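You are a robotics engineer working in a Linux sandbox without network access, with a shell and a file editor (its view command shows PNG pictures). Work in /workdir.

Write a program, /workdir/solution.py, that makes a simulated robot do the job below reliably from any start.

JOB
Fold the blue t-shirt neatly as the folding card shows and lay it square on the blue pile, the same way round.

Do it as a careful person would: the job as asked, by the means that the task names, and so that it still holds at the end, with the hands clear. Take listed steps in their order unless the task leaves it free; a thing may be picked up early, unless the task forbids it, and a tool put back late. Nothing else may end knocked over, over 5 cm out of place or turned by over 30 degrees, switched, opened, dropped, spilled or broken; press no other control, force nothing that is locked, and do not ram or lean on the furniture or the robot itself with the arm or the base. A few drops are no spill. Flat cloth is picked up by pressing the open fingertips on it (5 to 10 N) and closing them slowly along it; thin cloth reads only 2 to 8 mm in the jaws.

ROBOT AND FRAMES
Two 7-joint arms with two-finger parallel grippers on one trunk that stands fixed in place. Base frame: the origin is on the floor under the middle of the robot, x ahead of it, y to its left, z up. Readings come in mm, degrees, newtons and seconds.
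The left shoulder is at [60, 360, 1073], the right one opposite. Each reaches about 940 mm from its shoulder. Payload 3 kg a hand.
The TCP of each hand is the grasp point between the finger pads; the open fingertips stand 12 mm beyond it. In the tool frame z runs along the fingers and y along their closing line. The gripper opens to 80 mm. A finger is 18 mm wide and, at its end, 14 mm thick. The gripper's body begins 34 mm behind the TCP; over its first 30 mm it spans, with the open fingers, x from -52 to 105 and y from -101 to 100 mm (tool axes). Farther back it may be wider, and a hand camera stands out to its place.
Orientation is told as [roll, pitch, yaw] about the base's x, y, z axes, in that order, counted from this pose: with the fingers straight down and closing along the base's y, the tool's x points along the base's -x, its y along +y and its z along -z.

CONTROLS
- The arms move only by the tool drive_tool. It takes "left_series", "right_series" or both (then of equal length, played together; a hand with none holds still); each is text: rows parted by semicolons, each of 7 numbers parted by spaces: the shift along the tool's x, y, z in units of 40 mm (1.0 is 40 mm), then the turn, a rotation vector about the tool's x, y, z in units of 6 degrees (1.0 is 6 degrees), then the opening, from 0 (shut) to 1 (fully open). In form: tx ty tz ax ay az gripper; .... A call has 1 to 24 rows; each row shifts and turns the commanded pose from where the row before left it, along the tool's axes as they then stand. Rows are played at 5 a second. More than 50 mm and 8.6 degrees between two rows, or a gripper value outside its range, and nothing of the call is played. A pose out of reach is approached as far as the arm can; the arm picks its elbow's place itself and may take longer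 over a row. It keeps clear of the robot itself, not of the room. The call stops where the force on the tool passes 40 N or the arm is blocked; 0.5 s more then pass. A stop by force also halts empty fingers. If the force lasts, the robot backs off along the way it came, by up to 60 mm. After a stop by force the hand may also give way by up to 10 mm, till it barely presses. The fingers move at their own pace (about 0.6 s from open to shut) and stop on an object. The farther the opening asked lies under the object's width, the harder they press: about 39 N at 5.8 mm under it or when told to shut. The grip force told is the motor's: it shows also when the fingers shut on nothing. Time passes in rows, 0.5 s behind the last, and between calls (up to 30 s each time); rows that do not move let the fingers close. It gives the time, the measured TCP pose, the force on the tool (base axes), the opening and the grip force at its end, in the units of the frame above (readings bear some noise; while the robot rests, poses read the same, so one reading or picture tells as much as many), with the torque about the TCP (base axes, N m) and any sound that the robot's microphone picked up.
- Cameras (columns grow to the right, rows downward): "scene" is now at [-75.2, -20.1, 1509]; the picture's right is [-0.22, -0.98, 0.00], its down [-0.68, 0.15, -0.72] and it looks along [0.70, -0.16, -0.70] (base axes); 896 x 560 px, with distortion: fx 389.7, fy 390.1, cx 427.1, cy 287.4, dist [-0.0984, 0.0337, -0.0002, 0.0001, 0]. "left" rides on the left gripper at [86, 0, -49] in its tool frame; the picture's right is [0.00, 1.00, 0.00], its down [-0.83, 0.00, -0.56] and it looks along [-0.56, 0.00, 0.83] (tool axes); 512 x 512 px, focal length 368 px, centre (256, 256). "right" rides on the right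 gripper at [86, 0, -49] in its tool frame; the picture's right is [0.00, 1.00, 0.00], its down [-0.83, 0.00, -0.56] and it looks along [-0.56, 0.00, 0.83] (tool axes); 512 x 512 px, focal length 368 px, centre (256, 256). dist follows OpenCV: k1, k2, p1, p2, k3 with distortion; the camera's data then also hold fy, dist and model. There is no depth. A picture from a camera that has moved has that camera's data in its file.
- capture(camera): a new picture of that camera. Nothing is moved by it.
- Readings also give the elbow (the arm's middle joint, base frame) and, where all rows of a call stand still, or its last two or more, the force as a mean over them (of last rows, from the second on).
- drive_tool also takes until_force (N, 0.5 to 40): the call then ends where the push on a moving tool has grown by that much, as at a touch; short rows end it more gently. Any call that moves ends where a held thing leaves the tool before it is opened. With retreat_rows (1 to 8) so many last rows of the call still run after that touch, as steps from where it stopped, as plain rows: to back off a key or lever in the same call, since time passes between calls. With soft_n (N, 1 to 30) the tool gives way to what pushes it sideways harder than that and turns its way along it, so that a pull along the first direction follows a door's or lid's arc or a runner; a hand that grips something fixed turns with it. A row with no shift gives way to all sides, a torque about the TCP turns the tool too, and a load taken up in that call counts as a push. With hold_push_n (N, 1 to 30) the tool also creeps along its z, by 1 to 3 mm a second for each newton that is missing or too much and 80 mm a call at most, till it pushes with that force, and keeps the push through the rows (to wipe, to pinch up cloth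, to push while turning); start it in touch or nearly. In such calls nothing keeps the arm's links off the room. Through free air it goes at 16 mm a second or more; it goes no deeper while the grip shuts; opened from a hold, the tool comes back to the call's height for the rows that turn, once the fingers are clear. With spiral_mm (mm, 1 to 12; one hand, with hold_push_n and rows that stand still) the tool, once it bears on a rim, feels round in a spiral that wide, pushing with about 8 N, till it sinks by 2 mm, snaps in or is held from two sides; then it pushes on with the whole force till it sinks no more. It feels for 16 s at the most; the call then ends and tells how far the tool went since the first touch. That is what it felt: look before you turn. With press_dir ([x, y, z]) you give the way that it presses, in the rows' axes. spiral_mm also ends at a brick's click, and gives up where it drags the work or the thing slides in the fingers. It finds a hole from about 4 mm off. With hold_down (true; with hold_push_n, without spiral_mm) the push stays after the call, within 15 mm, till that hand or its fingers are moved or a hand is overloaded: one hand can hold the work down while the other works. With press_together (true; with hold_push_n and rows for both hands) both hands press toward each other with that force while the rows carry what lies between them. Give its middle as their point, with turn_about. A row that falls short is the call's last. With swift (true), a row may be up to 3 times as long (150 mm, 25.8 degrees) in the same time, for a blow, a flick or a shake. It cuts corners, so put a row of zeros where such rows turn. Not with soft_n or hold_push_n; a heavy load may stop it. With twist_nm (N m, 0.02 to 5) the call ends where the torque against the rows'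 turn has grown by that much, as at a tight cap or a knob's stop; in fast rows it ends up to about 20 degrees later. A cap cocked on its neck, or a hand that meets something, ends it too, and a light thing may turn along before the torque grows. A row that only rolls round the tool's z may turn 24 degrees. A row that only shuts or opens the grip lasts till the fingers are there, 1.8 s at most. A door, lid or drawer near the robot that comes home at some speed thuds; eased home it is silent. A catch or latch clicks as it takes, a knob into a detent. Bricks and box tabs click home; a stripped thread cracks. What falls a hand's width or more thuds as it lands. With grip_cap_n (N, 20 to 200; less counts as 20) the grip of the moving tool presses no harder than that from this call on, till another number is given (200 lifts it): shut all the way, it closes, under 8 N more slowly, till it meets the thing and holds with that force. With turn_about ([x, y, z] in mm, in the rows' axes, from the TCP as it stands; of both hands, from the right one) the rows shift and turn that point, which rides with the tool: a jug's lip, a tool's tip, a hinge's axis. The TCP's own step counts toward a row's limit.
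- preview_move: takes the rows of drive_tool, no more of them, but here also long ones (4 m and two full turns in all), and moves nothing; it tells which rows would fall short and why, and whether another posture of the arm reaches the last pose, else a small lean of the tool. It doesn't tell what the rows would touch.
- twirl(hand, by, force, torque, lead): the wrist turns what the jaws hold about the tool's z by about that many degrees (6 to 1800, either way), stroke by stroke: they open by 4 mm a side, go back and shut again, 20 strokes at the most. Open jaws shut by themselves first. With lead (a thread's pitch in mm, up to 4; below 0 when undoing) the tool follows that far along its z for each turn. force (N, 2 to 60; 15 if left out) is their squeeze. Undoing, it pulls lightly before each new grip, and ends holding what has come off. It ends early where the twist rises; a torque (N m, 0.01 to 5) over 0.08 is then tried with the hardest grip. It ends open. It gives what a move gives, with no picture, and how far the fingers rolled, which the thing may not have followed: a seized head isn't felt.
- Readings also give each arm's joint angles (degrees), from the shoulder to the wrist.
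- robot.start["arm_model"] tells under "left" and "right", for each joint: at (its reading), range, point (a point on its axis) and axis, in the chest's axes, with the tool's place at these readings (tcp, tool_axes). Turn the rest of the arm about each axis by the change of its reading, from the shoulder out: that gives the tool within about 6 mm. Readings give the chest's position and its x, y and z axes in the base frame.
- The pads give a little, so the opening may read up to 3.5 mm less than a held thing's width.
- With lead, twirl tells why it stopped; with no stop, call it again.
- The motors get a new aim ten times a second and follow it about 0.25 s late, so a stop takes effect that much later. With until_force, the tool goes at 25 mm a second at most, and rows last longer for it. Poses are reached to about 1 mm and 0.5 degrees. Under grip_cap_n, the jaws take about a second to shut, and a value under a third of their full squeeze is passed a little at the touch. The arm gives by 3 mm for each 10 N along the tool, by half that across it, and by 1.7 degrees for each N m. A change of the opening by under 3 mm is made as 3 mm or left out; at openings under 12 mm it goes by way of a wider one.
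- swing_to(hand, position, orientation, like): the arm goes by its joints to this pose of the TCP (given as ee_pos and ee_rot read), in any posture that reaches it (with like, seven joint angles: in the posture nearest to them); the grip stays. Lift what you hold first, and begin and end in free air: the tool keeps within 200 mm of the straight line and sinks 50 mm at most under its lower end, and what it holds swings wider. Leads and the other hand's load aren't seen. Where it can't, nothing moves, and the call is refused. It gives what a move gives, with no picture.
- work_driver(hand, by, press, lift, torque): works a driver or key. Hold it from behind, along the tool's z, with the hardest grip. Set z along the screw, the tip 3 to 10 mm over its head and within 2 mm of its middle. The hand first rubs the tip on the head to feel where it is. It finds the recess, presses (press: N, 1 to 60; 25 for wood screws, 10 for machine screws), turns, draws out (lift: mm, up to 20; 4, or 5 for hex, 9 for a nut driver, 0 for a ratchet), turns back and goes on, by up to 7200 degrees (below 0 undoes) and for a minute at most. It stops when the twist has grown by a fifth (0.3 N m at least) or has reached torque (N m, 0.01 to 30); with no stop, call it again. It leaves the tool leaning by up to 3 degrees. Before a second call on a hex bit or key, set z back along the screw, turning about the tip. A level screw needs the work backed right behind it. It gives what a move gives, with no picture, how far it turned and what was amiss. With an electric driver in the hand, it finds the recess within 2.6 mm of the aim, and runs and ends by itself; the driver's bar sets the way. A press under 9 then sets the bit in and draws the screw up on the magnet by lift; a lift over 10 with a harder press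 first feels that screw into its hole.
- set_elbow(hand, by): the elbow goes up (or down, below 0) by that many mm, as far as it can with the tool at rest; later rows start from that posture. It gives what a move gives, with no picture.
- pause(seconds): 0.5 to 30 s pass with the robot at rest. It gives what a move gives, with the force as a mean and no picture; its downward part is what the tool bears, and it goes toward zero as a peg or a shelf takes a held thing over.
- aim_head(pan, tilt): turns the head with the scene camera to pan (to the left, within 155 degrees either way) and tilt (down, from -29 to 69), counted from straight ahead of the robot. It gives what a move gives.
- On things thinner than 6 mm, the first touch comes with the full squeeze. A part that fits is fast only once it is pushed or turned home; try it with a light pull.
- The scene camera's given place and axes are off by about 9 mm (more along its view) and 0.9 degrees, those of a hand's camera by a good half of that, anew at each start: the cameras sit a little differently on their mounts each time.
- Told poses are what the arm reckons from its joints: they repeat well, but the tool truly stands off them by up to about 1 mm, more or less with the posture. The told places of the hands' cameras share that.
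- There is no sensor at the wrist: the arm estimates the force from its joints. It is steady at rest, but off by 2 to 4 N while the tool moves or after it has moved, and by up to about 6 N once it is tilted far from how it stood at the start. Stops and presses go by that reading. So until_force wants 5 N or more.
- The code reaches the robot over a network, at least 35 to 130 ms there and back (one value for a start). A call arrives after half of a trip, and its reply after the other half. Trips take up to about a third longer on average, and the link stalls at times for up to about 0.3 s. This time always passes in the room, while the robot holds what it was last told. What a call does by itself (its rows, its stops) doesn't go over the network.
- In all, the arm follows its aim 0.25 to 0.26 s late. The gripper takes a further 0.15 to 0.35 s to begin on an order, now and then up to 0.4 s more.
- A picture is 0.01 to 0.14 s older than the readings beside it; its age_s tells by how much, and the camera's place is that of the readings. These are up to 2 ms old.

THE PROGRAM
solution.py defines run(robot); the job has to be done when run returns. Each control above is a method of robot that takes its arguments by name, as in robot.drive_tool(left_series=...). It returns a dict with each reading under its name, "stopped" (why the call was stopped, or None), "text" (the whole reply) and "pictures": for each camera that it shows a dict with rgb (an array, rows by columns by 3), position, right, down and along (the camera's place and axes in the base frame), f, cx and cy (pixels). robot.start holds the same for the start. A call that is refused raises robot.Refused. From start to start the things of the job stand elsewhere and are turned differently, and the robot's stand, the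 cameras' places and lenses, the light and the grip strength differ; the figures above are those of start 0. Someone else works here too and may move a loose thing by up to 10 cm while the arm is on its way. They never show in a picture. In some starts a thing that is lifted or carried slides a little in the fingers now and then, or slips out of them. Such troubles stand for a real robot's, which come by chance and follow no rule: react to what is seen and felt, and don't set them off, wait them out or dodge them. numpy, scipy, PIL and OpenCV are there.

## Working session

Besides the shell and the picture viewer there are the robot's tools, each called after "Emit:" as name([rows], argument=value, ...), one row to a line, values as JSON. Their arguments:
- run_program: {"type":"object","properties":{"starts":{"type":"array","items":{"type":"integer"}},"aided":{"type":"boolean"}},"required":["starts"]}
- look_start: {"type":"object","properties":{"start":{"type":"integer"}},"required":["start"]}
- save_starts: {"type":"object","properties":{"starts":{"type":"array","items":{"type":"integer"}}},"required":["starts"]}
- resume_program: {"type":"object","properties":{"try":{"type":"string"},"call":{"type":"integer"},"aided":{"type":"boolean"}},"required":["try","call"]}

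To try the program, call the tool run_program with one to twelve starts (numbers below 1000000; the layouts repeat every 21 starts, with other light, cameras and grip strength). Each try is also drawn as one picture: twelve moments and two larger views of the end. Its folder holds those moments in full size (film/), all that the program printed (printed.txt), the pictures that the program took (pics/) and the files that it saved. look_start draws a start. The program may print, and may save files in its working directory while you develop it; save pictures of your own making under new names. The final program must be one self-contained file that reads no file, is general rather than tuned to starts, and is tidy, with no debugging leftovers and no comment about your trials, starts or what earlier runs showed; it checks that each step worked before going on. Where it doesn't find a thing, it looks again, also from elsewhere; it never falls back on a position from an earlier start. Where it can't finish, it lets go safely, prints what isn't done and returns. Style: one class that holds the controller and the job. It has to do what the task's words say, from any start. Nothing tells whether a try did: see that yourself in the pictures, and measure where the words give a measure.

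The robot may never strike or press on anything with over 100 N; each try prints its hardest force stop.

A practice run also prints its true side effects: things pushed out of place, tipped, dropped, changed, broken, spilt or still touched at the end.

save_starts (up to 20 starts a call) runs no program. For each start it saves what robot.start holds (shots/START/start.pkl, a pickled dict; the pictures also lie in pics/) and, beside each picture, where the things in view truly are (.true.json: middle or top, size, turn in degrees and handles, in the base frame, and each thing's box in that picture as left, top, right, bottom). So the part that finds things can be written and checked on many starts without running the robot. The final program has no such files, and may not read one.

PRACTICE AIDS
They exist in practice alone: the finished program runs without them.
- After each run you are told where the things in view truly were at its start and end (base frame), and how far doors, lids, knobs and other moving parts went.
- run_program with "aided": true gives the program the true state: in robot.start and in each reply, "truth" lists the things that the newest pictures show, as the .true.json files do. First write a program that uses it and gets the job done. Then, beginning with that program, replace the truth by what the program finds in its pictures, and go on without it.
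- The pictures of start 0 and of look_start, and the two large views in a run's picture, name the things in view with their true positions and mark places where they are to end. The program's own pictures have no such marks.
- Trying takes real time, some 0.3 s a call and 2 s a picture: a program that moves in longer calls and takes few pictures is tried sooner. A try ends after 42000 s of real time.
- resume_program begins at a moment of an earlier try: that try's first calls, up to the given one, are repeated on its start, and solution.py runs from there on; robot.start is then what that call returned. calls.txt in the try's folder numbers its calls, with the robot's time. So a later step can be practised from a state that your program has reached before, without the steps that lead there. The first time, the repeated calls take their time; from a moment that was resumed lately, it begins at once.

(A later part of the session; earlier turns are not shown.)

```bash
cd /workdir; sed -n 660,942p dev/final.py
```

```text
        spine = max(self.edge + 165, 725)
        first = {h: (self.aim[h][0] + 90 * UP,) for h in HANDS}
        half = {"left": self.pose("left", self.at((700, 190), 350), -80, 15),
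                "right": self.pose("right", self.at((640, -250), 370), 50, 15)}
        self.carry([first, half] + [self.side_pose(640, 750, 45)] * 3, step=80)
        swing_out = [(700, 740, 47), (760, 725, 52), (815, 700, 57), (860, 650, 60), (890, 585, 60), (895, 520, 58)]
        turn_back = [(853, 465, 55, 52), (spine + 71, 405, 50, 106)]
        lay = [(spine - 329 + height, height, height / 8, 106) for height in (330, 255, 180, 110)]
        settle = [(spine - 284, 60, 3, 106), (spine - 332, 36, 0, 106)]
        self.carry([self.side_pose(*point) for point in swing_out + turn_back + lay + settle], step=140)

    def fold_near_side(self):
        """Carry the side that is held over the back, the cuff in a wider arc than the hem corner."""
        def on_arc(hand, angle, radius, height, turn):
            xy = self.aim[hand][0][:2] + (radius * (1 - np.cos(angle)), 0)
            return self.at(xy, 28 + height * np.sin(angle)), self.attitude(turn * angle / np.pi - 90 * SIDE[hand])

        self.carry([{"left": on_arc("left", angle, 86, 55, 0), "right": on_arc("right", angle, 200, 148, 35)}
                    for angle in np.radians((40, 70, 105, 145, 180))], step=70)
        self.let_go(0.3)

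    def take_folded_side(self):
        """Pinch the folded near side at the hem and at the shoulder."""
        opening = 0.45
        for deeper in (0, 3, 6):
            side = self.profile(self.view_shirt(6, (190, -200), (250, 580), (520, 760)), -1, 2)
            x, slope = self.line(side[30:-10])
            along = side[side[:, 0] < x + slope * side[:, 1] + 12]
            ends = {"left": along[-1, 1] - 22 - deeper, "right": along[0, 1] + 22 + deeper}
            if not 520 < ends["left"] - ends["right"] < 680:
                continue
            inward = HALF_OPENING * opening - 4 + deeper
            spots = {h: (side[abs(side[:, 1] - y) < 10, 0].min() + inward, y) for h, y in ends.items()}
            if self.pinch({h: self.level_grip(h, spots[h], 8, -90 * SIDE[h], 0) for h in HANDS}, opening, 3):
                return
        raise RuntimeError("the shirt did not come to lie spread, with one side folded in")

    def fold_far_side(self):
        """Lift the shirt by its folded side, draw the far side flat, and lay the body down over it."""
        self.take_folded_side()
        left, right = (self.aim[h][0] for h in HANDS)
        span, middle = np.linalg.norm(left - right), (left[1] + right[1]) / 2
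        goal, taut = 312 - span / 2, 38

        def both(x, height, lean, y, stretch, sag=0.0, lead=0.0):
            """The held edge, stretched by that much; its hem end lower by the sag and farther out by the lead."""
            ends = {h: self.at((x, y + SIDE[h] * (span + stretch) / 2), height) for h in HANDS}
            ends["left"] += (lead, 0, -sag)
            return {h: self.pose(h, ends[h], -90 * SIDE[h], lean, 0, spare=10) for h in HANDS}

        peel = [(left[0] + 10, 70, 0, middle, 5), (left[0] + 110, 240, 15, middle, 15),
                (800, 440, 40, (middle + goal) / 2, 25), (870, 530, 55, goal, taut)]
        self.carry([both(*point) for point in peel], step=70)
        draw = [(885, 520, 55, 0), (self.edge + 96, 380, 30, 10)] + [(self.edge - 55, 257, 10, 10)] * 2
        self.carry([both(x, height, lean, goal, taut, sag) for x, height, lean, sag in draw], step=45, turn=12)
        lay = [(0, 249, taut, 10), (0.3, 225, taut, 10), (0.57, 165, taut, 0), (0.81, 92, taut, 0), (0.94, 45, 24, 0)]
        lay += [(1, 26, 12, 0)] * 2
        self.carry([both(self.edge + 267 * share, height, 0, goal, stretch, sag, 4 * share)
                    for share, height, stretch, sag in lay], step=52, turn=12)
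        self.let_go(0.3, 0, 30)

    # ------------------------------------------------ hem up to the collar

    def take_across(self, middle, turn, thickness, roll=0.0):
        """Pinch all layers at two spots on a line that runs away from the robot.

        The near hand pinches first and then leans back, to make room for the far arm.
        """
        far, near = (middle + ON_FOLD[h] * self.heading(turn)[:2] for h in HANDS)
        lean = np.degrees(np.arcsin(np.clip((near[0] - 470) / 287, 0.38, 0.62)))

        def grip(hand, xy, height, lean=0):
            return self.level_grip(hand, xy, height, turn - 180 * (hand == "left"), turn, lean, roll)

        def take(hand, pose):
            if not any(self.pinch({hand: pose}, WIDE_PINCH, least, force=8, rows=4, step=49)
                       for least in (6.6, 5.4, 3.4)):
                raise RuntimeError("the layers of the shirt could not be picked up together")

        first = grip("right", near, thickness, lean - TWIST)
        self.move(left=(self.at(far + (-70, 260), 260), self.attitude(-110), WIDE_PINCH),
                  right=[(first[0] + (0, -120, 220), None, WIDE_PINCH), (first[0] + 90 * UP, first[1])])
        take("right", first)
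        held = {"left": grip("left", far, thickness), "right": grip("right", near, thickness + 6, lean)}
        spot, axes = held["left"]
        self.move(step=80, right=held["right"], left=[(spot + (-15, 130, 150), axes), (spot + 70 * UP,)])
        take("left", held["left"])
        back = Rotation.from_euler("zx", (-turn, -roll), degrees=True).as_matrix()
        self.grasp = {h: back @ held[h][1] for h in HANDS}

    def fold_pose(self, middle, turn, tilts, aloft):
        """Both hands on a fold whose middle is given, turned about the vertical and each tilted about the fold.

        As the shirt comes aloft (0 to 1), the far hand twists inward.
        """
        spin = Rotation.from_euler("z", turn, degrees=True).as_matrix()
        poses = {}
        for h, tilt in zip(HANDS, tilts):
            twist = TWIST * aloft * (h == "left")
            axes = spin @ Rotation.from_euler("yx", (twist, -tilt), degrees=True).as_matrix() @ self.grasp[h]
            tips = middle + ON_FOLD[h] * self.heading(turn)
            axes = self.within_reach(h, tips - FINGERTIP * axes[:, 2], axes, spare=8)
            poses[h] = tips - FINGERTIP * axes[:, 2], axes
        return poses

    def fold_hem(self):
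        """Lift the shirt across its middle, so that the hem comes to the collar, and lay it face down."""
        outline = self.view_shirt(10, (230, -150), (235, 620), (340, 740))
        near, far = self.profile(outline, -1), self.profile(outline, 1)
        y = outline[:, 1].min() + COLLAR_TO_FOLD
        turn = -np.degrees(np.arctan(self.line((near + far)[16:84] / 2)[1]))
        here = abs(near[:, 1] - y) < 60
        x = (np.median(near[here, 0]) + np.median(far[here, 0])) / 2
        self.take_across(np.array([x, y]), turn, thickness=4)

        def both(x, y, height, turn, aloft):
            tilt = aloft * np.interp(y, (100, 330), (14, 27))
            return self.fold_pose(self.at((x, y), height), turn, (tilt, -tilt), aloft)

        lane, skew, pace, limit = max(self.edge + 124, 660), 14, 72, 380
        lift = ((x, y, 55, turn, 0.4), (x, y, 190, turn, 1), (x, y + 30, 290, 0, 1),
                (lane, limit - 4 * pace, 395, 0, 1))
        self.carry([both(*point) for point in lift], step=50)
        swing_out = [(limit - k * pace, 398, skew * (1 - k / 4), 1) for k in (3, 2, 1, 0)]
        turn_back = [(limit + 1, 368, skew, 1), (limit - 14, 326, skew, 1)]
        lay = [(332 - 210 * t, 284 - 189 * t, skew * (1 - t), 1 - 0.1 * t) for t in np.linspace(0, 1, 6)]
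        settle = [(85, 65, 0, 0.55), (58, 40, 0, 0.25)] + [(40, 25, 0, 0)] * 2
        self.carry([both(lane, *point) for point in swing_out + turn_back + lay + settle], step=140)
        self.let_go(0.65, -90, 43)

    # ---------------------------------------- turn it over, on to the pile

    def fetch_pile(self):
        """Press on the pile's top and slide it to where both hands reach over it.

        Its middle must stay borne by the table, so it is turned toward the left arm instead of drawn closer.
        """
        self.part_hands()
        if self.middle(self.find_pile())[0] > self.pile[0][0]:
            raise RuntimeError("the pile's collar does not point away from the robot")
        self.home = self.pile
        goal, turn = np.array([self.edge + 110, -245]), 20
        for _ in range(4):
            start, top = self.pile[0], self.pile_face + FINGERTIP - self.table
            self.move(right=[(self.at(start, top + 70), self.attitude(45), 1.0), (self.at(start, top + 20),)])
            self.move(right=(self.at(start, top - 25),), step=3, turn=8, until_force=6)
            self.pile_top = self.measured("right")[0][2] - FINGERTIP
            for share in (0.55, 1):
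                self.play({"right": [(*self.aim["right"], 1.0)] * 2}, hold_push_n=share * SLIDE_FORCE)
            shift, swing = np.array([*(1.02 * (goal - start)), 0]), turn - self.pile[1]
            way = [(self.aim["right"][0] + t * shift, self.attitude(45 + t * swing))
                   for t in (0.005, 0.02, 0.045, 0.08, 0.125, 1)]
            self.move(right=way, step=26, turn=8, hold_push_n=SLIDE_FORCE)
            self.pile = self.aim["right"][0][:2], *self.pile[1:]
            self.move(step=45, right=(self.aim["right"][0] + 90 * UP,))
            self.find_pile()
            out, left = self.pile[0] - goal
            if -12 < out < 20 and abs(left) < 22 and abs(self.pile[1] - turn) < 7:
                return
        raise RuntimeError("the pile could not be brought within reach")

    def take_packet(self):
        """Pinch the folded shirt at the fold that lies opposite its collar; give that fold's middle and turn."""
        outline = self.view_shirt(14, (290, 0), (235, 300), (360, 420))
        end = outline[abs(outline[:, 1] - outline[:, 1].min() - 55) < 25, 0]
        middle = (end.min() + end.max()) / 2
        x = (np.median(end[end < middle]) + np.median(end[end > middle])) / 2
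        fold = outline[(abs(outline[:, 0] - x) < 100) & (outline[:, 1] < outline[:, 1].min() + 80)]
        y, slope = self.line((fold - (x, 0))[:, ::-1])
        turn = np.degrees(np.arctan(slope))
        spot = np.array([x, y + HALF_OPENING * WIDE_PINCH - 18])
        self.take_across(spot, turn, thickness=7, roll=6)
        return spot, turn

    def lay_on_pile(self):
        """Lift the folded shirt, swing it round and lay it face up on the pile, collar first."""
        spot, turn = self.take_packet()
        lift = ((0, 60, 0.4), (30, 190, 1), (50, 300, 1), (50, 380, 1))
        self.carry([self.fold_pose(self.at(spot + (0, y), height), turn, (14 * aloft, -14 * aloft), aloft)
                    for y, height, aloft in lift], step=45)

        aside = 1 + max(self.pile[3] - self.home[3], 0) / 2
        centre = np.array([*self.pile[0], self.pile_top]) + aside * self.heading(self.pile[1] + 90)
        along, across = self.heading(self.pile[1]), self.pile[1] + 85
        start, over = self.at(spot + (0, 50), 380), centre + 90 * along + 390 * UP
        swing_round = ((0, 0.2, 0.25, -10), (0.1, 0.7, 0.5, -5), (0.3, 1, 0.75, 0), (0.6, 1, 1, 5), (1, 1, 1, 10))
        self.carry([self.fold_pose(start + (over - start) * (gone, gone, risen), turn + (across - turn) * swung,
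                                   (14 + 18 * gone, tilt), 1)
                    for gone, risen, swung, tilt in swing_round], step=45, turn=12)

        # Each point: the way along the pile from its middle, the height over it, and the tilt of each hand.
        end = -139
        swing_out = [(s, 380 + (212 - s) / 8, 28 + s / 16, 10 + s / 16) for s in (130, 170, 212)] + [(204, 355, 40, 20)]
        lay = [(184 + (end - 134) * t, 320 - 250 * t, 40 - 28 * t, 15 - 3 * t * t) for t in np.linspace(0, 1, 7)]
        settle = [(end + 18, 38, 12, 12)] + [(end, 24, 12, 12)] * 2
        self.carry([self.fold_pose(centre + s * along + height * UP, across, tilts, min(1, height / 200))
                    for s, height, *tilts in swing_out + lay + settle], step=140)
        self.let_go(0.65, across + 90, 43)
        self.check_stack()
        self.pat((0, 55, 110))

    def check_stack(self):
        """The shirt must lie on the pile and reach no farther beyond it than the card allows."""
        pile, bare = self.pile, self.pile_face
        self.clear_pile()
        beyond = np.abs((self.find_pile() - pile[0]) @ self.frame(pile[1]).T).max(0) - np.array(pile[2:]) / 2
        if self.pile_face < bare + 10 or beyond.max() > 28:
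            raise RuntimeError("the shirt does not lie within the pile's edges")
        self.pile = pile

    def pat(self, places):
        """Press the shirt flat with the open fingertips, right across it at these places along the pile."""
        centre, turn = self.pile[:2]
        along, left = self.frame(turn)
        height = self.pile_top - self.table + 9
        self.move(right=(self.at(centre - 60 * along, 250), self.attitude(turn), 1.0))
        self.relax("right")
        for lane, order in ((65, 1), (24, -1), (-24, 1), (-65, -1)):
            way = []
            for place in places[::order]:
                p, axes = self.level_grip("right", centre + place * along + lane * left, height, turn, turn)
                way += [(p + 50 * UP, axes), (p + 8 * UP,), (p,), (p,), (p + 50 * UP,)]
            with suppress(RuntimeError):  # a thick spot only ends its lane
                self.move(right=way, step=100)
            self.move(right=(self.at(self.aim["right"][0], height + 70),))

    def push_pile(self, face, depth, goal, turn):
        """Push the pile along a curve to a place and turn, the open fingertips bearing low on one of its sides.

        face is the way of the push counted from the pile's azimuth, depth the pile's extent that way.
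        """
        lean = 14
        start, distance = self.pile[0], np.linalg.norm(goal - self.pile[0])
        tangents = [distance * self.heading(azimuth + face)[:2] for azimuth in (self.pile[1], turn)]
        curve = CubicHermiteSpline((0, 1), (start, goal), tangents)

        def behind(t, gap=0.0, height=0.0):
            azimuth = self.azimuth(curve(t, 1))
            axes = self.attitude(azimuth - 2 * face, lean, azimuth)
            tips = self.at(curve(t), height + 1.5 + HALF_FINGER * np.sin(np.radians(lean)))
            tips -= (depth / 2 + HALF_FINGER + gap) * self.heading(azimuth)
            return tips - FINGERTIP * axes[:, 2], axes, 1.0

        self.move(right=[behind(0, 32, height) for height in (150, 40, 12, 12)])
        self.move(right=[behind(0, 26), behind(0, 12)], step=15)
        way = [behind(t) for t in (0, *np.linspace(8 / distance, 1, 2 + int(distance / 28)))]
        with suppress(RuntimeError):  # a push that jams is taken up again from where the pile then stands
            self.move(right=way, step=30)
        gone = np.linalg.norm(self.measured("right")[0] - way[0][0]) / np.linalg.norm(way[-1][0] - way[0][0])
        t = min(gone, 1)
        self.pile = curve(t), *self.pile[1:]
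        self.move(right=[behind(t, 30, 4), behind(t, 45, 150)], step=60)

    def return_pile(self):
        """Steer the pile back to where it was found, and make up what is missing by straight pushes."""
        self.clear_pile()
        centre, turn, length, width = self.home
        for _ in range(5):
            along, left = self.frame(self.pile[1])
            out, right = np.array([along, -left]) @ (centre - self.pile[0])
            if right > 250:
                self.push_pile(-90, width, centre, turn)
            elif right > 20:
                self.push_pile(-90, width, self.pile[0] - right * left, self.pile[1])
            elif out > 20:
                self.push_pile(0, length, self.pile[0] + out * along, self.pile[1])
            else:
                break
            self.find_pile()
        if np.linalg.norm(centre - self.pile[0]) > 40:
            raise RuntimeError("the pile is not back in its place")

    def finish(self):
        """Smooth the half of the shirt that the table did not bear before, look once more and take the hands away."""
        self.pat((-165, -110, -55))
        self.find_pile()
        self.park()
        if max(np.subtract(self.pile[2:], self.home[2:])) > 35:
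            raise RuntimeError("the shirt stands out over the pile")


def run(robot):
    ShirtFolder(robot).work()
```

```bash
cd /workdir; cat dev/byedge.py; echo ------; cat dev/dur.py; echo -----; cat dev/prof.py; echo ----; cat dev/st.py; echo; cat dev/tw2.py
```

```text
import re,numpy as np
W={l.split('start')[1][:3]:[float(v) for v in re.findall(r'(\d+) x (\d+)',l)[0]] for l in open('/tmp/w.txt') if 'start' in l}
S={l[:3]:[float(v) for v in re.findall(r'-?\d+',l[3:].split('strip near')[0])] for l in open('/tmp/s.txt') if l[:3].isdigit()}
E={l[:3]:[float(v) for v in re.findall(r'-?\d+\.?\d*',l.split('|')[1].replace('p99','p').replace('x',' '))]+[float(v) for v in re.findall(r'-?\d+\.?\d*',l.split('|')[2].replace('p99','p').replace('x',' '))][3:5] for l in open('/tmp/e.txt') if l[:3].isdigit()}
D={l.split()[1]:(float(l.split()[0]),float(l.split()[2][1:])) for l in open('/tmp/d.txt')}
names='L785 W785 s70 s140 s250 s368 s500 s640 p290 p220 p120 p35 f110 f40 f-60 f-145 jutL jutR offL offR boxed len wid turn med p99 near nearmin far Lm Lx Rm Rx emed ep99'.split()
A={k:np.array(W[k]+S[k]+E[k]) for k in W}
print(' '*12,' '.join(n.rjust(6) for n in names))
for lo,hi in ((300,336),(336,400)):
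  for far in (0,1):
    M=np.array([v for k,v in A.items() if lo<=int(k)<hi and (D[k][1]>530)==far])
    print('%d %d n%2d  '%(lo,560 if far else 510,len(M)),' '.join('%6.1f'%v for v in np.mean(M,0))); print(' '*9,'sd',' '.join('%6.1f'%v for v in M.std(0)))
for k in sorted(A,key=lambda k:D[k][0]): print(k,'%.0f'%D[k][0],'W %.0f len %.0f far %.0f p220 %.0f ep99 %.0f'%tuple(A[k][[1,21,28,9,34]]),end=' | ' if int(k)%3 else '\n')
------
import glob,json,numpy as np,os,sys
R=[]
for b in sys.argv[1:]:
  for d in sorted(glob.glob('/workdir/runs/%s_start*'%b)):
    fs=sorted(glob.glob(d+'/pics/*.json'))[3:]; k=[i for i,f in enumerate(fs) if 'left' in f][-1]
    j=json.load(open(fs[k+3])); e=json.load(open(fs[k]))['position'][0]-30; x,y=j['position'][0]+15,j['position'][1]+20
    C=[l.split() for l in open(d+'/calls.txt') if l[0].isdigit()]; t=np.array([float(c[1]) for c in C]); caps=[i for i,c in enumerate(C) if c[3]=='capture']
    i=caps[k+2]; dt=np.diff(t[i-10:i]); dt=[v for v,c in zip(dt,C[i-9:i]) if c[3]=='drive_tool']
    R.append((np.hypot(x-60+180,y-360+130),'%s e%.0f pile %3.0f %4.0f  '%(d[-3:],e,x,y)+' '.join('%.1f'%v for v in dt)))
for r,t in sorted(R): print('%.0f'%r,t)
-----
import sys; sys.path.insert(0,'/workdir'); sys.path.insert(0,'/workdir/dev')
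import numpy as np
import fake, final as S
fake.S=S; UP=S.UP
def run(edge,px,py,pt):
    s=S.ShirtFolder(fake.Fake()); s.table=740.; s.edge=edge; s.pile=s.home=(np.array([px,py]),pt,354,284); s.pile_top=779.
    s.pinch=lambda grips,*a,**k:(s.move(**{h:(p,a_,0) for h,(p,a_) in grips.items()}),True)[1]
    x=max(edge+124,660)
    def view(*a):
        P=np.array([(x-135,5),(x+135,5),(x+135,345),(x-135,345)],float)
        return np.concatenate([np.linspace(a,b,300) for a,b in zip(P,np.roll(P,-1,0))])
    s.view_shirt=view; s.check_stack=lambda:0; s.pat=lambda p:0; s.let_go=lambda *a:0; calls=[]
    def carry(poses,**pace): calls.append(poses); s.move(**{h:[p[h] for p in poses] for h in S.HANDS},**pace)
    s.carry=carry; send=s.send; n=[]
    s.send=lambda rows,**o:(n.append(len(rows[list(rows)[0]])),send(rows,**o))
    s.lay_on_pile(); across=s.heading(pt+85); along=s.heading(pt-5)
    print('edge',edge,'pile',px,py,pt,'rows',n[-1],'of',len(calls[-1]))
    for h in S.HANDS:
        g=s.grasp[h][:,2]; g0=np.degrees(np.arcsin(g[0]))
        P=calls[-2][-2:]+calls[-1]
        print('  %-5s twist'%h,' '.join('%4.0f'%(S.SIDE[h]*(g0-np.degrees(np.arcsin(p[h][1][:,2]@across)))) for p in P),' g0 %.0f'%g0)
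        print('        tilt ',' '.join('%4.0f'%np.degrees(np.arctan2(p[h][1][:,2]@along,-p[h][1][2,2])) for p in P))
        print('        reach',' '.join('%4.0f'%s.overreach(h,*p[h]) for p in P))
if __name__=='__main__':
  for a in ((510,629,-251,20),(560,684,-258,17),(560,679,-251,20),(560,670,-245,20),(560,662,-236,22)): run(*a)
----
"""strip, packet and final shapes of unaided runs: st.py batch..."""
import sys; sys.path.insert(0,'/workdir'); sys.path.insert(0,'/workdir/dev')
import numpy as np, os, json, cv2, glob, pickle
import fake, final as S
fake.S=S; UP=S.UP
def pic(f):
    j=json.load(open(f[:-4]+'.json')); j={k:(np.array(v) if isinstance(v,list) else v) for k,v in j.items()}
    j['rgb']=cv2.imread(f)[...,::-1].copy(); j['free']=np.ones(j['rgb'].shape[:2],np.uint8); return j
def top(s,P,c,half):
    pl=s.grid(c,half); best=np.zeros(pl.shape[:2],np.float32); out=np.zeros(pl.shape,np.uint8)
    for p in P:
        px=s.project(p,pl); ray=p['position']-pl; st=ray[...,2]/np.linalg.norm(ray,axis=-1)*cv2.remap(p['free'],px,None,0)
        im=cv2.remap(np.ascontiguousarray(p['rgb'][...,::-1]),px,None,1); out=np.where((st>best)[...,None],im,out); best=np.maximum(best,st)
    return np.ascontiguousarray(cv2.convertScaleAbs(out,alpha=190/np.percentile(out[100:-100,100:-100,0],60))[::-1,::-1])
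T=[];U=[];D={}
for b in sys.argv[1:]:
  for d in sorted(glob.glob('runs/%s_start*'%b),key=lambda d:int(d.split('start')[1])):
    name=d.split('start')[1]; fs=sorted(glob.glob(d+'/pics/*.png'))[3:]
    s=S.ShirtFolder(fake.Fake()); s.mount=pickle.load(open(d+'/mount.pkl','rb')); s.table=740.
    lefts=[i for i,f in enumerate(fs) if 'left' in f]
    def two(i):
        P=[s.shifted(pic(f),s.mount[h]) for f,h in zip(fs[i:i+2],S.HANDS)]
        for p in P: p['free'][355:,:150]=0; p['free'][355:,-150:]=0
        return P
    P=two(lefts[-2]); e=P[0]['position'][0]-30; c=s.at((e+170,0),10); o=s.outlines(P,c,(200,400))[0]; im=top(s,P,c,(190,390)); cv2.putText(im,name,(5,25),0,.9,(0,0,255),2); T.append(im)
    y0=o[:,1].min(); ext=lambda o,y:(lambda x:(x.min(),x.max()))(o[abs(o[:,1]-y)<12,0])
    sx=np.array([ext(o,y0+v) for v in (70,140,250,368,500,640)])
    P=two(lefts[-1]); c=s.at((max(e+124,660),200),14); o=s.outlines(P,c,(200,260))[0]; im=top(s,P,c,(190,230)); cv2.putText(im,name,(5,25),0,.9,(0,0,255),2); U.append(im)
    y0=o[:,1].min(); px=np.array([ext(o,y0+v) for v in (290,220,120,35)])
    P=[s.shifted(pic(f),s.mount['right']) for f in (fs[-1],fs[-2])]; c=np.array([*(P[0]['position']+(15,20,0))[:2],780.]); t=s.track(P,c); c[2]=np.median(s.triangulate(P,t)[0][:,2])
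    o=s.outlines(P[:1],c,(270,220),least=50000)[0]; mid,turn=s.box(o)[:2]
    xs=np.arange(-155,125,5)
    def sides(turn):
        q=(o-mid)@s.frame(turn).T; return [np.array([(sg*q[abs(q[:,0]-x)<3,1]).max() for x in xs]) for sg in (1,-1)]
    le,ri=sides(turn); boxed=max(le.max()-np.median(le),ri.max()-np.median(ri))
    turn+=np.degrees(np.arctan(s.line(np.c_[(le-ri)/2,xs])[1])); le,ri=sides(turn)
    off=[(v-np.polyval(s.line(np.c_[v,xs])[::-1],xs)).max() for v in (le,ri)]
    w=le+ri; fw=[w[abs(xs-x)<13].max() for x in (110,40,-60,-145)]
    D[name]=np.r_[np.ptp(sx,axis=1),np.ptp(px,axis=1),fw,le.max()-np.median(le),ri.max()-np.median(ri),*off,boxed]
    print(name,'strip %3.0f %3.0f %3.0f |%3.0f| %3.0f %3.0f  packet %3.0f %3.0f %3.0f %3.0f  final %3.0f %3.0f %3.0f %3.0f  jut L%3.0f R%3.0f  off line L%3.0f R%3.0f  boxed %2.0f'%tuple(D[name]),' strip near',(sx[:,0]-e).round().astype(int),'far',(sx[:,1]-e).round().astype(int),flush=True)
A=np.array(list(D.values())); print('mean',A.mean(0).round()); print('std ',A.std(0).round())
for f,out,n,sc in (('a',T,4,.6),('b',U,6,.68)):
    while len(out)%n: out.append(out[0]*0)
    cv2.imwrite('pics/%s.jpg'%f,cv2.resize(np.vstack([np.hstack(out[i:i+n]) for i in range(0,len(out),n)]),None,fx=sc,fy=sc,interpolation=cv2.INTER_AREA))

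"""true widths from the last top view: sight rays meet the droop curve.  tw2.py batch..."""
import sys; sys.path.insert(0,'/workdir/dev')
import numpy as np, os, cv2, glob, pickle, re, json
import fake, final as S
fake.S=S; UP=S.UP
def load(f):
    p=pickle.load(open(f[:-4]+'.cam','rb')); p['rgb']=cv2.imread(f)[...,::-1].copy(); p['free']=np.unpackbits(p['free']).reshape(p['rgb'].shape[:2]); return p
def pic(f):
    j=json.load(open(f[:-4]+'.json')); j={k:(np.array(v) if isinstance(v,list) else v) for k,v in j.items()}
    j['rgb']=cv2.imread(f)[...,::-1].copy(); j['free']=np.ones(j['rgb'].shape[:2],np.uint8); return j
s=S.ShirtFolder(fake.Fake()); s.table=740.; C=[]; W=[]
for b in sys.argv[1:]:
  for d in sorted(glob.glob('runs/%s_start*'%b),key=lambda d:int(d.split('start')[1])):
   try:
    B=None
    if os.path.exists(d+'/log.txt'):
        L=open(d+'/log.txt').read(); fs=[f for f in sorted(glob.glob(d+'/v/*_right.jpg')) if re.search('returnpile|finish|findpile',f)]; p=load(fs[-1]); n=int(os.path.basename(fs[-1])[:3])
        l=[l for l in L.split('\n') if re.match(r'\d+ ==',l) and 'box' in l and 'folded blue' in l and int(l.split()[0])>=n][0]
        B=np.array(eval(re.search(r'box(\S+)',l).group(1)),float); B=B[np.argsort(-B[:,0])][:2]
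        pc=[np.array(eval(m)) for m in re.findall(r'folded blue (\[.*?\])',l)]; yaw=[float(m) for m in re.findall(r'folded blue \[.*?\]/(\S+)',l)]; k=int(np.argmax([q[2] for q in pc])); pc=pc[k]; yaw=yaw[k]+90
    else:
        p=s.shifted(pic(sorted(glob.glob(d+'/pics/*.png'))[-1]),pickle.load(open(d+'/mount.pkl','rb'))['right'])
    c=np.array([*(p['position']+(15,20,0))[:2],785.]); o=s.outlines([p],c,(270,220),least=50000)[0]; mid,turn,l_,w_=s.box(o)
    txt=''
    if B is not None:
        F=s.frame(yaw); q=(o-pc[:2])@F.T
        for v in B:
            u=(p['position']+(v-p['position'])*(785-p['position'][2])/(v-p['position'])[2])[:2]; u=F@(u-pc[:2]); t=F@(v[:2]-pc[:2]); sg=np.sign(t[1])
            seen=(sg*q[abs(q[:,0]-min(u[0],135))<12,1]).max(); most=(sg*q[:,1]).max()
            C.append((abs(t[1]),v[2],abs(u[1]),seen,most)); txt+='  true %3.0f z%3.0f projected %3.0f seen %3.0f most %3.0f'%C[-1]
    W.append(w_); print(d[5:].ljust(13),'at z785: %3.0f x %3.0f'%(l_,w_),txt,flush=True)
   except Exception as x: print(d,'--',repr(x)[:60])
print(np.mean(W).round(),np.std(W).round(1))
if C:
    C=np.array(C)
    for lo in range(120,170,5):
        m=(C[:,0]>=lo)&(C[:,0]<lo+5)
        if m.any(): print(lo,m.sum(),C[m].mean(0).round(1),C[m,1].std().round(1))
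```

```bash
cd /workdir; python dev/byedge.py 2>&1 | tail -70; python dev/dur.py 2>&1 | tail -60; diff dev/final_046.py dev/final_047.py
```

```text
               L785   W785    s70   s140   s250   s368   s500   s640   p290   p220   p120    p35   f110    f40   f-60  f-145   jutL   jutR   offL   offR  boxed    len    wid   turn    med    p99   near nearmin    far     Lm     Lx     Rm     Rx   emed   ep99
300 510 n18    371.8  299.4  256.1  255.6  253.3  252.0  250.2  252.6  284.5  283.4  267.9  257.9  288.3  283.7  264.7  257.6    9.4   10.0    4.2    2.5   12.6  355.6  286.9    1.5   32.4   45.7 -176.3 -180.6  178.8  133.2  144.4  132.6  142.2   27.3   38.7
          sd    4.3    9.7    5.5    5.1    5.5    5.8    5.9    6.9   20.1   16.0    9.1    6.2   10.1    9.7    7.8    4.4    3.2    3.1    1.8    1.3    4.2    5.2   11.3    1.5    3.7    5.3    3.8    4.4    4.4    3.9    6.4    6.4    7.8    3.7    7.3
300 560 n18    370.9  297.2  254.7  256.3  256.1  256.9  257.8  257.3  283.3  284.4  270.3  261.6  285.7  280.4  266.5  259.0    6.7    9.1    3.2    2.9   11.7  353.6  283.8    2.0   34.2   47.9 -175.2 -180.2  177.3  135.2  144.4  129.6  138.4   26.7   37.7
          sd    4.1    7.3    4.7    4.4    5.2    5.9    7.0    7.3   14.8   14.3   10.2    5.9    6.7    7.9    6.1    5.2    2.5    2.6    1.4    2.1    4.1    5.5    8.2    1.2    7.3    5.5    4.0    4.9    5.7    5.0    6.8    3.9    5.5    3.4    3.4
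336 510 n 6    376.7  300.5  266.8  265.7  265.3  263.3  261.2  262.5  279.8  279.5  274.8  274.3  289.7  286.7  271.7  266.3    7.7    6.7    4.2    1.8    8.5  362.2  286.7    1.2   29.7   42.7 -174.7 -178.5  184.7  132.3  141.7  139.2  145.0   24.8   35.2
          sd    3.5    9.8    5.4    5.8    5.7    6.3    7.3    7.5   15.5   13.4    9.7    9.4   11.7    9.6    8.9    6.9    2.4    2.5    1.1    0.4    1.9    3.4   11.1    0.9    2.7    2.1    2.6    3.5    2.1    3.1    5.6    6.0    6.2    2.1    1.3
336 560 n 6    366.8  296.7  264.3  263.8  262.2  259.7  257.8  263.0  279.5  285.8  275.3  270.3  285.5  280.3  268.8  263.0    7.8    6.7    4.7    3.3    9.5  350.3  282.2    1.2   33.7   49.2 -176.8 -180.3  172.2  129.8  139.3  138.2  143.7   27.8   43.0
          sd    2.0    8.5    3.3    4.8    5.0    8.1    9.0    9.6    5.4    4.7    6.2    5.2   10.8   11.8   10.0    4.1    1.8    2.9    3.3    1.6    3.8    2.7    9.4    1.2    3.7    5.4    5.0    5.9    7.9    2.2    5.9    9.2   10.7    4.8   12.8
303 876 W 296 len 353 far 176 p220 285 ep99 40
304 877 W 286 len 351 far 184 p220 259 ep99 41 | 330 881 W 292 len 357 far 177 p220 271 ep99 45
335 882 W 301 len 363 far 182 p220 268 ep99 36 | 317 883 W 292 len 357 far 182 p220 272 ep99 40 | 309 884 W 312 len 352 far 177 p220 299 ep99 38
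326 884 W 294 len 361 far 179 p220 273 ep99 38 | 333 886 W 318 len 358 far 179 p220 292 ep99 33
346 886 W 284 len 361 far 187 p220 262 ep99 37 | 345 887 W 298 len 358 far 184 p220 296 ep99 34
347 887 W 298 len 366 far 183 p220 263 ep99 34 | 306 889 W 289 len 344 far 168 p220 268 ep99 39
314 889 W 289 len 345 far 169 p220 264 ep99 41 | 338 890 W 313 len 366 far 188 p220 290 ep99 35 | 305 891 W 307 len 361 far 182 p220 322 ep99 65 | 322 891 W 285 len 361 far 186 p220 276 ep99 35 | 343 891 W 298 len 358 far 183 p220 276 ep99 37 | 301 892 W 303 len 354 far 178 p220 299 ep99 36 | 341 893 W 312 len 364 far 183 p220 290 ep99 34 | 327 894 W 313 len 360 far 179 p220 297 ep99 33
324 895 W 297 len 354 far 179 p220 281 ep99 34
325 896 W 298 len 353 far 180 p220 279 ep99 38 | 320 897 W 309 len 358 far 182 p220 298 ep99 30 | 312 899 W 308 len 358 far 179 p220 299 ep99 34
332 922 W 299 len 354 far 174 p220 302 ep99 36 | 342 923 W 308 len 349 far 174 p220 295 ep99 30
319 925 W 304 len 360 far 182 p220 286 ep99 40 | 311 926 W 287 len 353 far 177 p220 288 ep99 35 | 308 927 W 292 len 350 far 174 p220 279 ep99 38 | 315 928 W 298 len 353 far 178 p220 268 ep99 33
344 928 W 307 len 349 far 168 p220 287 ep99 36 | 300 929 W 294 len 357 far 185 p220 254 ep99 39
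316 929 W 309 len 364 far 175 p220 291 ep99 32 | 318 929 W 293 len 352 far 181 p220 285 ep99 43
321 929 W 303 len 362 far 184 p220 270 ep99 43
337 931 W 290 len 354 far 173 p220 285 ep99 35 | 310 933 W 314 len 355 far 187 p220 303 ep99 40 | 313 933 W 291 len 354 far 183 p220 256 ep99 32 | 336 933 W 288 len 351 far 176 p220 282 ep99 69
302 935 W 290 len 348 far 172 p220 286 ep99 38 | 329 935 W 289 len 347 far 170 p220 295 ep99 37 | 323 936 W 303 len 362 far 183 p220 286 ep99 34 | 328 937 W 302 len 354 far 178 p220 301 ep99 40 | 331 937 W 299 len 346 far 171 p220 295 ep99 37 | 340 937 W 299 len 353 far 184 p220 286 ep99 41 | 307 939 W 295 len 345 far 169 p220 278 ep99 38 | 339 941 W 288 len 346 far 158 p220 280 ep99 47
334 942 W 288 len 349 far 169 p220 297 ep99 43 | 39d38
< LEAST_SPAN = 152.0      # between two hands in line with the robot
41d39
< TRIM_WIDTH = 267.0      # across the folded shirt, when it does not splay
42a41
> ON_FOLD = {"left": 69.0, "right": -83.0}  # each hand's place from a fold's middle, as close together as the arms allow
62c61
<         self.grasp = None      # each hand's place, axes and twist aloft on a fold that both hold
---
>         self.grasp = None      # each hand's axes, seen from a fold that both hold
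678c677
<         self.carry([{"left": on_arc("left", angle, 84, 55, 0), "right": on_arc("right", angle, 206, 148, 35)}
---
>         self.carry([{"left": on_arc("left", angle, 86, 55, 0), "right": on_arc("right", angle, 200, 148, 35)}
699,702c698
<         """Lift the shirt by its folded side, draw the far side flat, and lay the body down over it.
< 
<         The shoulders are left a little narrower than the hem, because they splay when the shirt hangs.
<         """
---
>         """Lift the shirt by its folded side, draw the far side flat, and lay the body down over it."""
721c717
<         self.carry([both(self.edge + 228 * share, height, 0, goal, stretch, sag, 20 * share)
---
>         self.carry([both(self.edge + 267 * share, height, 0, goal, stretch, sag, 4 * share)
727c723
<     def take_across(self, middle, turn, width, inset, thickness, twist, roll=0.0):
---
>     def take_across(self, middle, turn, thickness, roll=0.0):
732,734c728
<         half = max(width / 2 - inset, LEAST_SPAN / 2)
<         offsets = {"left": half - min(2 * half - LEAST_SPAN, 14), "right": -half}
<         far, near = (middle + offsets[h] * self.heading(turn)[:2] for h in HANDS)
---
>         far, near = (middle + ON_FOLD[h] * self.heading(turn)[:2] for h in HANDS)
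745c739
<         first = grip("right", near, thickness, lean - twist)
---
>         first = grip("right", near, thickness, lean - TWIST)
754c748
<         self.grasp = {h: (np.array([offsets[h], 0, 0]), back @ held[h][1], twist * (h == "left")) for h in HANDS}
---
>         self.grasp = {h: back @ held[h][1] for h in HANDS}
764,766c758,760
<             offset, axes, twist = self.grasp[h]
<             axes = spin @ Rotation.from_euler("yx", (twist * aloft, -tilt), degrees=True).as_matrix() @ axes
<             tips = middle + spin @ offset
---
>             twist = TWIST * aloft * (h == "left")
>             axes = spin @ Rotation.from_euler("yx", (twist, -tilt), degrees=True).as_matrix() @ self.grasp[h]
>             tips = middle + ON_FOLD[h] * self.heading(turn)
778,780c772,773
<         sides = np.median(near[here, 0]), np.median(far[here, 0])
<         x = np.mean(sides)
<         self.take_across(np.array([x, y]), turn, np.ptp(sides), inset=42, thickness=4, twist=TWIST)
---
>         x = (np.median(near[here, 0]) + np.median(far[here, 0])) / 2
>         self.take_across(np.array([x, y]), turn, thickness=4)
833,834c826
<         sides = np.median(end[end < middle]), np.median(end[end > middle])
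<         x = np.mean(sides)
---
>         x = (np.median(end[end < middle]) + np.median(end[end > middle])) / 2
839,841c831
<         splay = np.ptp(outline[abs(outline[:, 1] - outline[:, 1].min() - 120) < 12, 0]) - TRIM_WIDTH
<         twist = TWIST + np.clip(splay / 10, -0.5, 2)
<         self.take_across(spot, turn, np.ptp(sides), inset=46, thickness=7, twist=twist, roll=6)
---
>         self.take_across(spot, turn, thickness=7, roll=6)
```

```bash
cd /workdir; cat dev/reg.py; echo ----; cat dev/r23.py; echo ----; sed -n 1,60p dev/r20.py; ls runs/041_start108 runs/041_start108/v | head -70
```

```text
"""packet widths against final widths in dev runs"""
import sys; sys.path.insert(0,'/workdir/dev')
import numpy as np, os, cv2, glob, pickle, re
import fake, final as S
fake.S=S
def load(f):
    p=pickle.load(open(f[:-4]+'.cam','rb')); p['rgb']=cv2.imread(f)[...,::-1].copy(); p['free']=np.unpackbits(p['free']).reshape(p['rgb'].shape[:2]); return p
s=S.ShirtFolder(fake.Fake()); s.table=740.; out={}
for b in sys.argv[1:]:
  for d in sorted(glob.glob('runs/%s_start*'%b),key=lambda d:int(d.split('start')[1])):
   try:
    L=open(d+'/log.txt').read(); par=eval(L.split('\n')[0]); g=lambda n:[load(f) for f in sorted(glob.glob(d+'/v/*_%s_*.jpg'%n))[:2]]
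    e=pickle.load(open(sorted(glob.glob(d+'/state*.pkl'))[-1],'rb'))['edge']
    ext=lambda o,y:np.ptp(o[abs(o[:,1]-y)<12,0])
    o=s.outlines(g('foldhem'),s.at((e+170,0),10),(200,400))[0]; sx=[ext(o,o[:,1].min()+v) for v in (70,140,250,368,500,640)]
    o=s.outlines(g('layonpile'),s.at((max(e+124,660),200),14),(200,260))[0]; px=[ext(o,o[:,1].min()+v) for v in (290,220,120,35)]
    P=g('checkstack')[::-1]; c=np.array([*(P[0]['position']+(15,20,0))[:2],780.]); c[2]=np.median(s.triangulate(P,s.track(P,c))[0][:,2])
    l=[l for l in L.split('\n') if ('== final' in l or '== return_pile' in l or '== finish' in l) and 'box' in l][-1]
    B=np.array(eval(re.search(r'box(\S+)',l).group(1))); B=B[np.argsort(-B[:,0])]; W=np.linalg.norm((B[0]-B[1])[:2])
    fs=sorted(glob.glob(d+'/v/*_right.jpg')); fs=[f for f in fs if re.search('returnpile|finish|findpile',f)][-2:]
    P=[load(f) for f in fs][::-1]; c=np.array([*(P[0]['position']+(15,20,0))[:2],780.]); c[2]=np.median(s.triangulate(P,s.track(P,c))[0][:,2])
    o=s.outlines(P[:1],c,(270,220),least=50000)[0]; mid,turn=s.box(o)[:2]; xs=np.arange(-155,125,5)
    def sides(turn):
        q=(o-mid)@s.frame(turn).T; return [np.array([(sg*q[abs(q[:,0]-x)<3,1]).max() for x in xs]) for sg in (1,-1)]
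    le,ri=sides(turn); turn+=np.degrees(np.arctan(s.line(np.c_[(le-ri)/2,xs])[1])); le,ri=sides(turn); w=le+ri
    fw=[w[abs(xs-x)<13].max() for x in (110,40,-60,-145)]
    out[d[5:]]=r=np.r_[par.get('twist',10),sx,px,fw,le.max()-np.median(le),ri.max()-np.median(ri),W]
    print(d[5:].ljust(13),'tw %4.1f strip %3.0f %3.0f %3.0f |%3.0f| %3.0f %3.0f  packet %3.0f %3.0f %3.0f %3.0f  final %3.0f %3.0f %3.0f %3.0f jut %2.0f %2.0f  true %3.0f'%tuple(r),flush=True)
   except Exception as x: print(d,'--',repr(x)[:60])
pickle.dump(out,open('/tmp/reg.pkl','wb'))
----
def run(robot):
    s = Dev(Spy(robot)); k=START%12; s.p['joints']=1; s.shots=()
    tw=[12,10,12][k%3]; s.p.update(twist=tw,near_twist=tw,out=[255,245,247][k%3])
    s.log(str(s.p))
    s.work(); s.stages('find_pile','final')
    s.log('edge %s table %s'%(s.edge,s.table))
----
class T(Dev):
    def pat(s):
        along,left=s.heading(s.pile[1]),s.heading(s.pile[1]+90); c=np.array([*s.pile[0],s.pile_top]); yaw=s.pile[1]+90
        s.move(right=(s.aim['right'][0]+120*UP,)); s.move(right=(c-100*along+200*UP,s.attitude(yaw),1.0)); s.relax('right')
        for a,l in ((-130,110),(-60,112),(20,116),(-130,-112),(-60,-114),(10,-118),(-130,0)):
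            p,axes=s.pose('right',c+a*along+l*left+26*UP,yaw)
            s.move(right=[(p+50*UP,axes),(p+8*UP,),(p,),(p,),(p+50*UP,)],step=100); s.note('patted')
        s.find_pile()
def run(robot):
    s = T(Spy(robot)); k=START%12; s.p['joints']=1; s.shots=()
    tw=[10,15][k//3%2]; s.p.update(extra=[0,8,16][k%3],twist=tw,near_twist=tw)
    s.log(str(s.p))
    s.work(); s.stages('final','pat')
    s.log('edge %s table %s'%(s.edge,s.table))
runs/041_start108:
calls.txt
film
film.png
log.txt
pics
printed.txt
solution.py
state023.pkl
state029.pkl
state030.pkl
state033.pkl
state034.pkl
state035.pkl
state036.pkl
state038.pkl
state039.pkl
state042.pkl
state043.pkl
state044.pkl
state047.pkl
state048.pkl
state049.pkl
state050.pkl
state051.pkl
state052.pkl
state053.pkl
state057.pkl
state059.pkl
state060.pkl
state062.pkl
state063.pkl
state065.pkl
state066.pkl
state068.pkl
state069.pkl
state070.pkl
state071.pkl
state072.pkl
state073.pkl
state085.pkl
state095.pkl
state100.pkl
state105.pkl
state107.pkl
state108.pkl
state110.pkl
state111.pkl
state113.pkl
state114.pkl
state116.pkl
state117.pkl
state118.pkl
state119.pkl
state120.pkl
state121.pkl
state129.pkl
state131.pkl
state132.pkl
state135.pkl
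state136.pkl
state141.pkl
state143.pkl
state145.pkl
state147.pkl
state151.pkl
state153.pkl
texts.txt
v
```

```bash
cd /workdir; python dev/reg.py 034 036 037 041 2>&1 | tail -50
```

```text
034_start60   tw 10.0 strip 261 260 256 |250| 246 259  packet 285 282 271 262  final 284 280 262 258 jut 13  3  true 289
034_start61   tw 10.0 strip 271 271 269 |270| 260 258  packet 321 313 298 277  final 317 308 289 267 jut  9 11  true 322
034_start62   tw 10.0 strip 272 272 274 |271| 266 262  packet 294 293 287 270  final 290 293 284 270 jut  7  5  true 285
034_start63   tw 10.0 strip 254 253 251 |249| 253 261  packet 281 281 266 257  final 297 290 266 256 jut 11 11  true 297
034_start64   tw 10.0 strip 254 259 259 |265| 264 268  packet 322 310 288 266  final 294 294 283 277 jut  8  3  true 305
runs/034_start65 -- IndexError('list index out of range')
034_start66   tw 10.0 strip 269 262 258 |256| 252 256  packet 309 312 281 260  final 295 287 265 254 jut 16  9  true 304
034_start67   tw 10.0 strip 255 254 255 |250| 250 263  packet 299 297 268 254  final 289 285 262 255 jut  9 11  true 283
034_start68   tw 10.0 strip 254 252 248 |244| 243 248  packet 298 290 268 248  final 284 278 258 251 jut 13  4  true 297
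034_start69   tw 10.0 strip 265 259 261 |255| 245 246  packet 295 299 279 264  final 291 283 263 257 jut 11 11  true 288
034_start70   tw 10.0 strip 264 268 266 |262| 257 253  packet 294 291 284 269  final 294 290 271 263 jut 11 12  true 299
034_start71   tw 10.0 strip 257 262 262 |267| 252 253  packet 293 293 276 267  final 296 292 275 264 jut  9  7  true 304
036_start72   tw 10.0 strip 262 267 267 |270| 266 257  packet 321 312 283 275  final 294 284 273 260 jut  6 10  true 301
036_start73   tw 10.0 strip 247 248 253 |255| 251 244  packet 288 279 275 263  final 275 282 274 252 jut  7  6  true 265
036_start74   tw 10.0 strip 260 261 261 |259| 260 263  packet 290 292 278 266  final 285 282 263 254 jut 12  8  true 273
036_start75   tw 15.0 strip 256 254 251 |246| 248 254  packet 270 278 265 266  final 273 270 253 253 jut  9  8  true 246
036_start76   tw 15.0 strip 251 256 258 |258| 261 259  packet 290 294 285 261  final 282 284 263 248 jut  6 12  true 258
036_start77   tw 15.0 strip 266 261 256 |250| 250 261  packet 264 272 263 254  final 276 276 264 252 jut  5  9  true 256
036_start78   tw 10.0 strip 255 253 247 |245| 246 255  packet 291 287 265 252  final 289 281 263 253 jut 10 10  true 293
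036_start79   tw 10.0 strip 262 265 262 |264| 267 259  packet 291 293 282 271  final 295 290 269 263 jut  9 13  true 285
036_start80   tw 10.0 strip 267 271 271 |267| 263 262  packet 287 292 286 275  final 290 288 276 269 jut  7  5  true 297
036_start81   tw 15.0 strip 255 261 258 |257| 257 256  packet 281 280 276 259  final 294 284 273 264 jut  7 10  true 285
036_start82   tw 15.0 strip 254 253 249 |247| 246 253  packet 246 271 265 255  final 270 267 253 246 jut  6  8  true 232
036_start83   tw 15.0 strip 260 258 253 |253| 250 253  packet 284 285 268 257  final 280 275 261 251 jut  5 12  true 296
037_start96   tw 10.0 strip 261 267 273 |274| 266 261  packet 336 316 289 276  final 293 283 279 272 jut  5 10  true 277
037_start97   tw 10.0 strip 259 263 262 |262| 261 256  packet 276 287 279 268  final 298 295 278 262 jut  8  9  true 297
037_start98   tw 10.0 strip 257 258 256 |257| 254 255  packet 276 283 268 264  final 289 281 257 250 jut  5 14  true 305
037_start99   tw 10.0 strip 265 269 265 |263| 255 253  packet 287 296 281 262  final 289 291 277 263 jut  4  6  true 305
037_start100  tw 10.0 strip 255 257 250 |246| 239 255  packet 297 292 279 252  final 291 289 272 261 jut  5 19  true 301
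037_start101  tw 10.0 strip 261 260 258 |257| 254 260  packet 292 288 274 259  final 292 283 263 261 jut  9 13  true 298
037_start102  tw 10.0 strip 261 258 252 |249| 255 255  packet 310 297 276 250  final 292 290 267 260 jut  6 11  true 291
037_start103  tw 10.0 strip 264 264 259 |257| 257 260  packet 291 282 273 260  final 291 285 265 258 jut 10 11  true 304
037_start104  tw 10.0 strip 269 279 274 |265| 260 258  packet 317 323 289 278  final 301 299 280 271 jut 10 10  true 266
037_start105  tw 10.0 strip 259 265 259 |253| 248 259  packet 306 299 282 257  final 287 291 276 258 jut  8  8  true 289
runs/037_start106 -- IndexError('list index out of range')
037_start107  tw 10.0 strip 263 268 267 |274| 267 262  packet 282 289 279 276  final 292 286 269 266 jut  8  9  true 295
041_start108  tw 12.0 strip 255 253 252 |249| 244 237  packet 258 269 255 255  final 271 267 252 247 jut  6  7  true 273
041_start109  tw 10.0 strip 257 257 257 |259| 264 259  packet 288 300 272 257  final 294 282 266 261 jut  7 16  true 306
041_start110  tw 12.0 strip 260 260 260 |255| 252 253  packet 285 280 278 270  final 273 269 263 259 jut  5  5  true 240
041_start111  tw 12.0 strip 268 266 264 |258| 249 266  packet 276 278 281 279  final 284 280 280 269 jut  3  4  true 275
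041_start112  tw 10.0 strip 259 259 255 |254| 246 240  packet 282 285 274 258  final 294 278 262 255 jut  8 19  true 276
041_start113  tw 12.0 strip 254 262 260 |263| 265 263  packet 278 292 282 264  final 295 288 266 259 jut 10 11  true 295
041_start114  tw 12.0 strip 254 258 259 |259| 260 255  packet 258 260 253 262  final 268 270 261 266 jut  5  3  true 243
041_start115  tw 10.0 strip 264 265 264 |254| 249 244  packet 295 287 272 264  final 281 279 273 262 jut  4  6  true 260
041_start116  tw 12.0 strip 257 260 261 |261| 254 254  packet 308 293 282 267  final 280 277 267 263 jut  4  4  true 284
041_start117  tw 12.0 strip 258 258 258 |254| 251 266  packet 297 287 274 272  final 283 281 261 254 jut  9  8  true 286
041_start118  tw 10.0 strip 257 257 254 |252| 254 258  packet 281 286 264 254  final 281 278 257 251 jut  9 10  true 279
041_start119  tw 12.0 strip 261 258 259 |259| 260 256  packet 283 286 270 263  final 272 268 256 259 jut  4  7  true 272
```

```bash
cd /workdir; python dev/st.py 047 2>&1 | tail -16
```

```text
336 strip 264 265 255 |249| 248 260  packet 282 282 265 264  final 275 267 257 255  jut L  7 R  8  off line L  4 R  1  boxed 12  strip near [45 39 35 32 39 48] far [309 304 290 281 287 308]
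337 strip 261 265 265 |264| 269 274  packet 274 285 282 274  final 277 280 272 264  jut L  6 R  3  off line L  3 R  4  boxed  3  strip near [21 17 13 14 18 24] far [282 282 278 278 287 298]
338 strip 276 275 275 |270| 267 260  packet 281 290 287 287  final 302 298 287 280  jut L  7 R  6  off line L  5 R  2  boxed  7  strip near [29 25 22 22 26 40] far [305 300 297 292 293 300]
339 strip 260 256 259 |262| 259 250  packet 275 280 274 271  final 274 263 255 263  jut L  6 R 10  off line L 12 R  6  boxed 11  strip near [24 21 16 17 22 39] far [284 277 275 279 281 289]
340 strip 268 269 270 |273| 268 276  packet 275 286 283 277  final 290 286 274 268  jut L  8 R  3  off line L  3 R  3  boxed  6  strip near [25 22 21 24 34 45] far [293 291 291 297 302 321]
341 strip 265 266 266 |264| 265 273  packet 292 290 287 278  final 303 297 278 270  jut L 11 R  8  off line L  4 R  2  boxed 12  strip near [26 22 19 18 18 31] far [291 288 285 282 283 304]
342 strip 264 259 259 |251| 245 254  packet 282 295 277 263  final 302 294 284 266  jut L  9 R  6  off line L  2 R  4  boxed 11  strip near [31 30 22 22 31 39] far [295 289 281 273 276 293]
343 strip 270 269 270 |270| 272 268  packet 267 276 275 282  final 286 282 269 264  jut L  6 R  8  off line L  4 R  2  boxed  8  strip near [24 22 17 18 16 29] far [294 291 287 288 288 297]
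344 strip 269 269 265 |259| 258 264  packet 289 287 271 273  final 295 292 271 262  jut L 11 R 10  off line L  4 R  2  boxed 14  strip near [29 27 26 29 35 44] far [298 296 291 288 293 308]
345 strip 263 262 259 |252| 251 261  packet 306 296 273 258  final 291 289 272 262  jut L  6 R  6  off line L  3 R  2  boxed  7  strip near [18 15 13 16 22 28] far [281 277 272 268 273 289]
346 strip 259 256 261 |265| 256 249  packet 273 262 262 272  final 268 270 263 262  jut L  5 R  2  off line L  3 R  1  boxed  7  strip near [33 28 21 19 27 48] far [292 284 282 284 283 297]
347 strip 268 266 261 |259| 256 264  packet 260 263 265 269  final 288 284 261 260  jut L 11 R 10  off line L  6 R  2  boxed 10  strip near [21 17 14 14 25 36] far [289 283 275 273 281 300]
mean [266. 265. 264. 262. 260. 263. 280. 283. 275. 272. 288. 284. 270. 265.
   8.   7.   5.   3.   9.]
std  [ 5.  5.  6.  7.  8.  9. 12. 11.  8.  8. 12. 11. 10.  6.  2.  3.  2.  1.
  3.]
```

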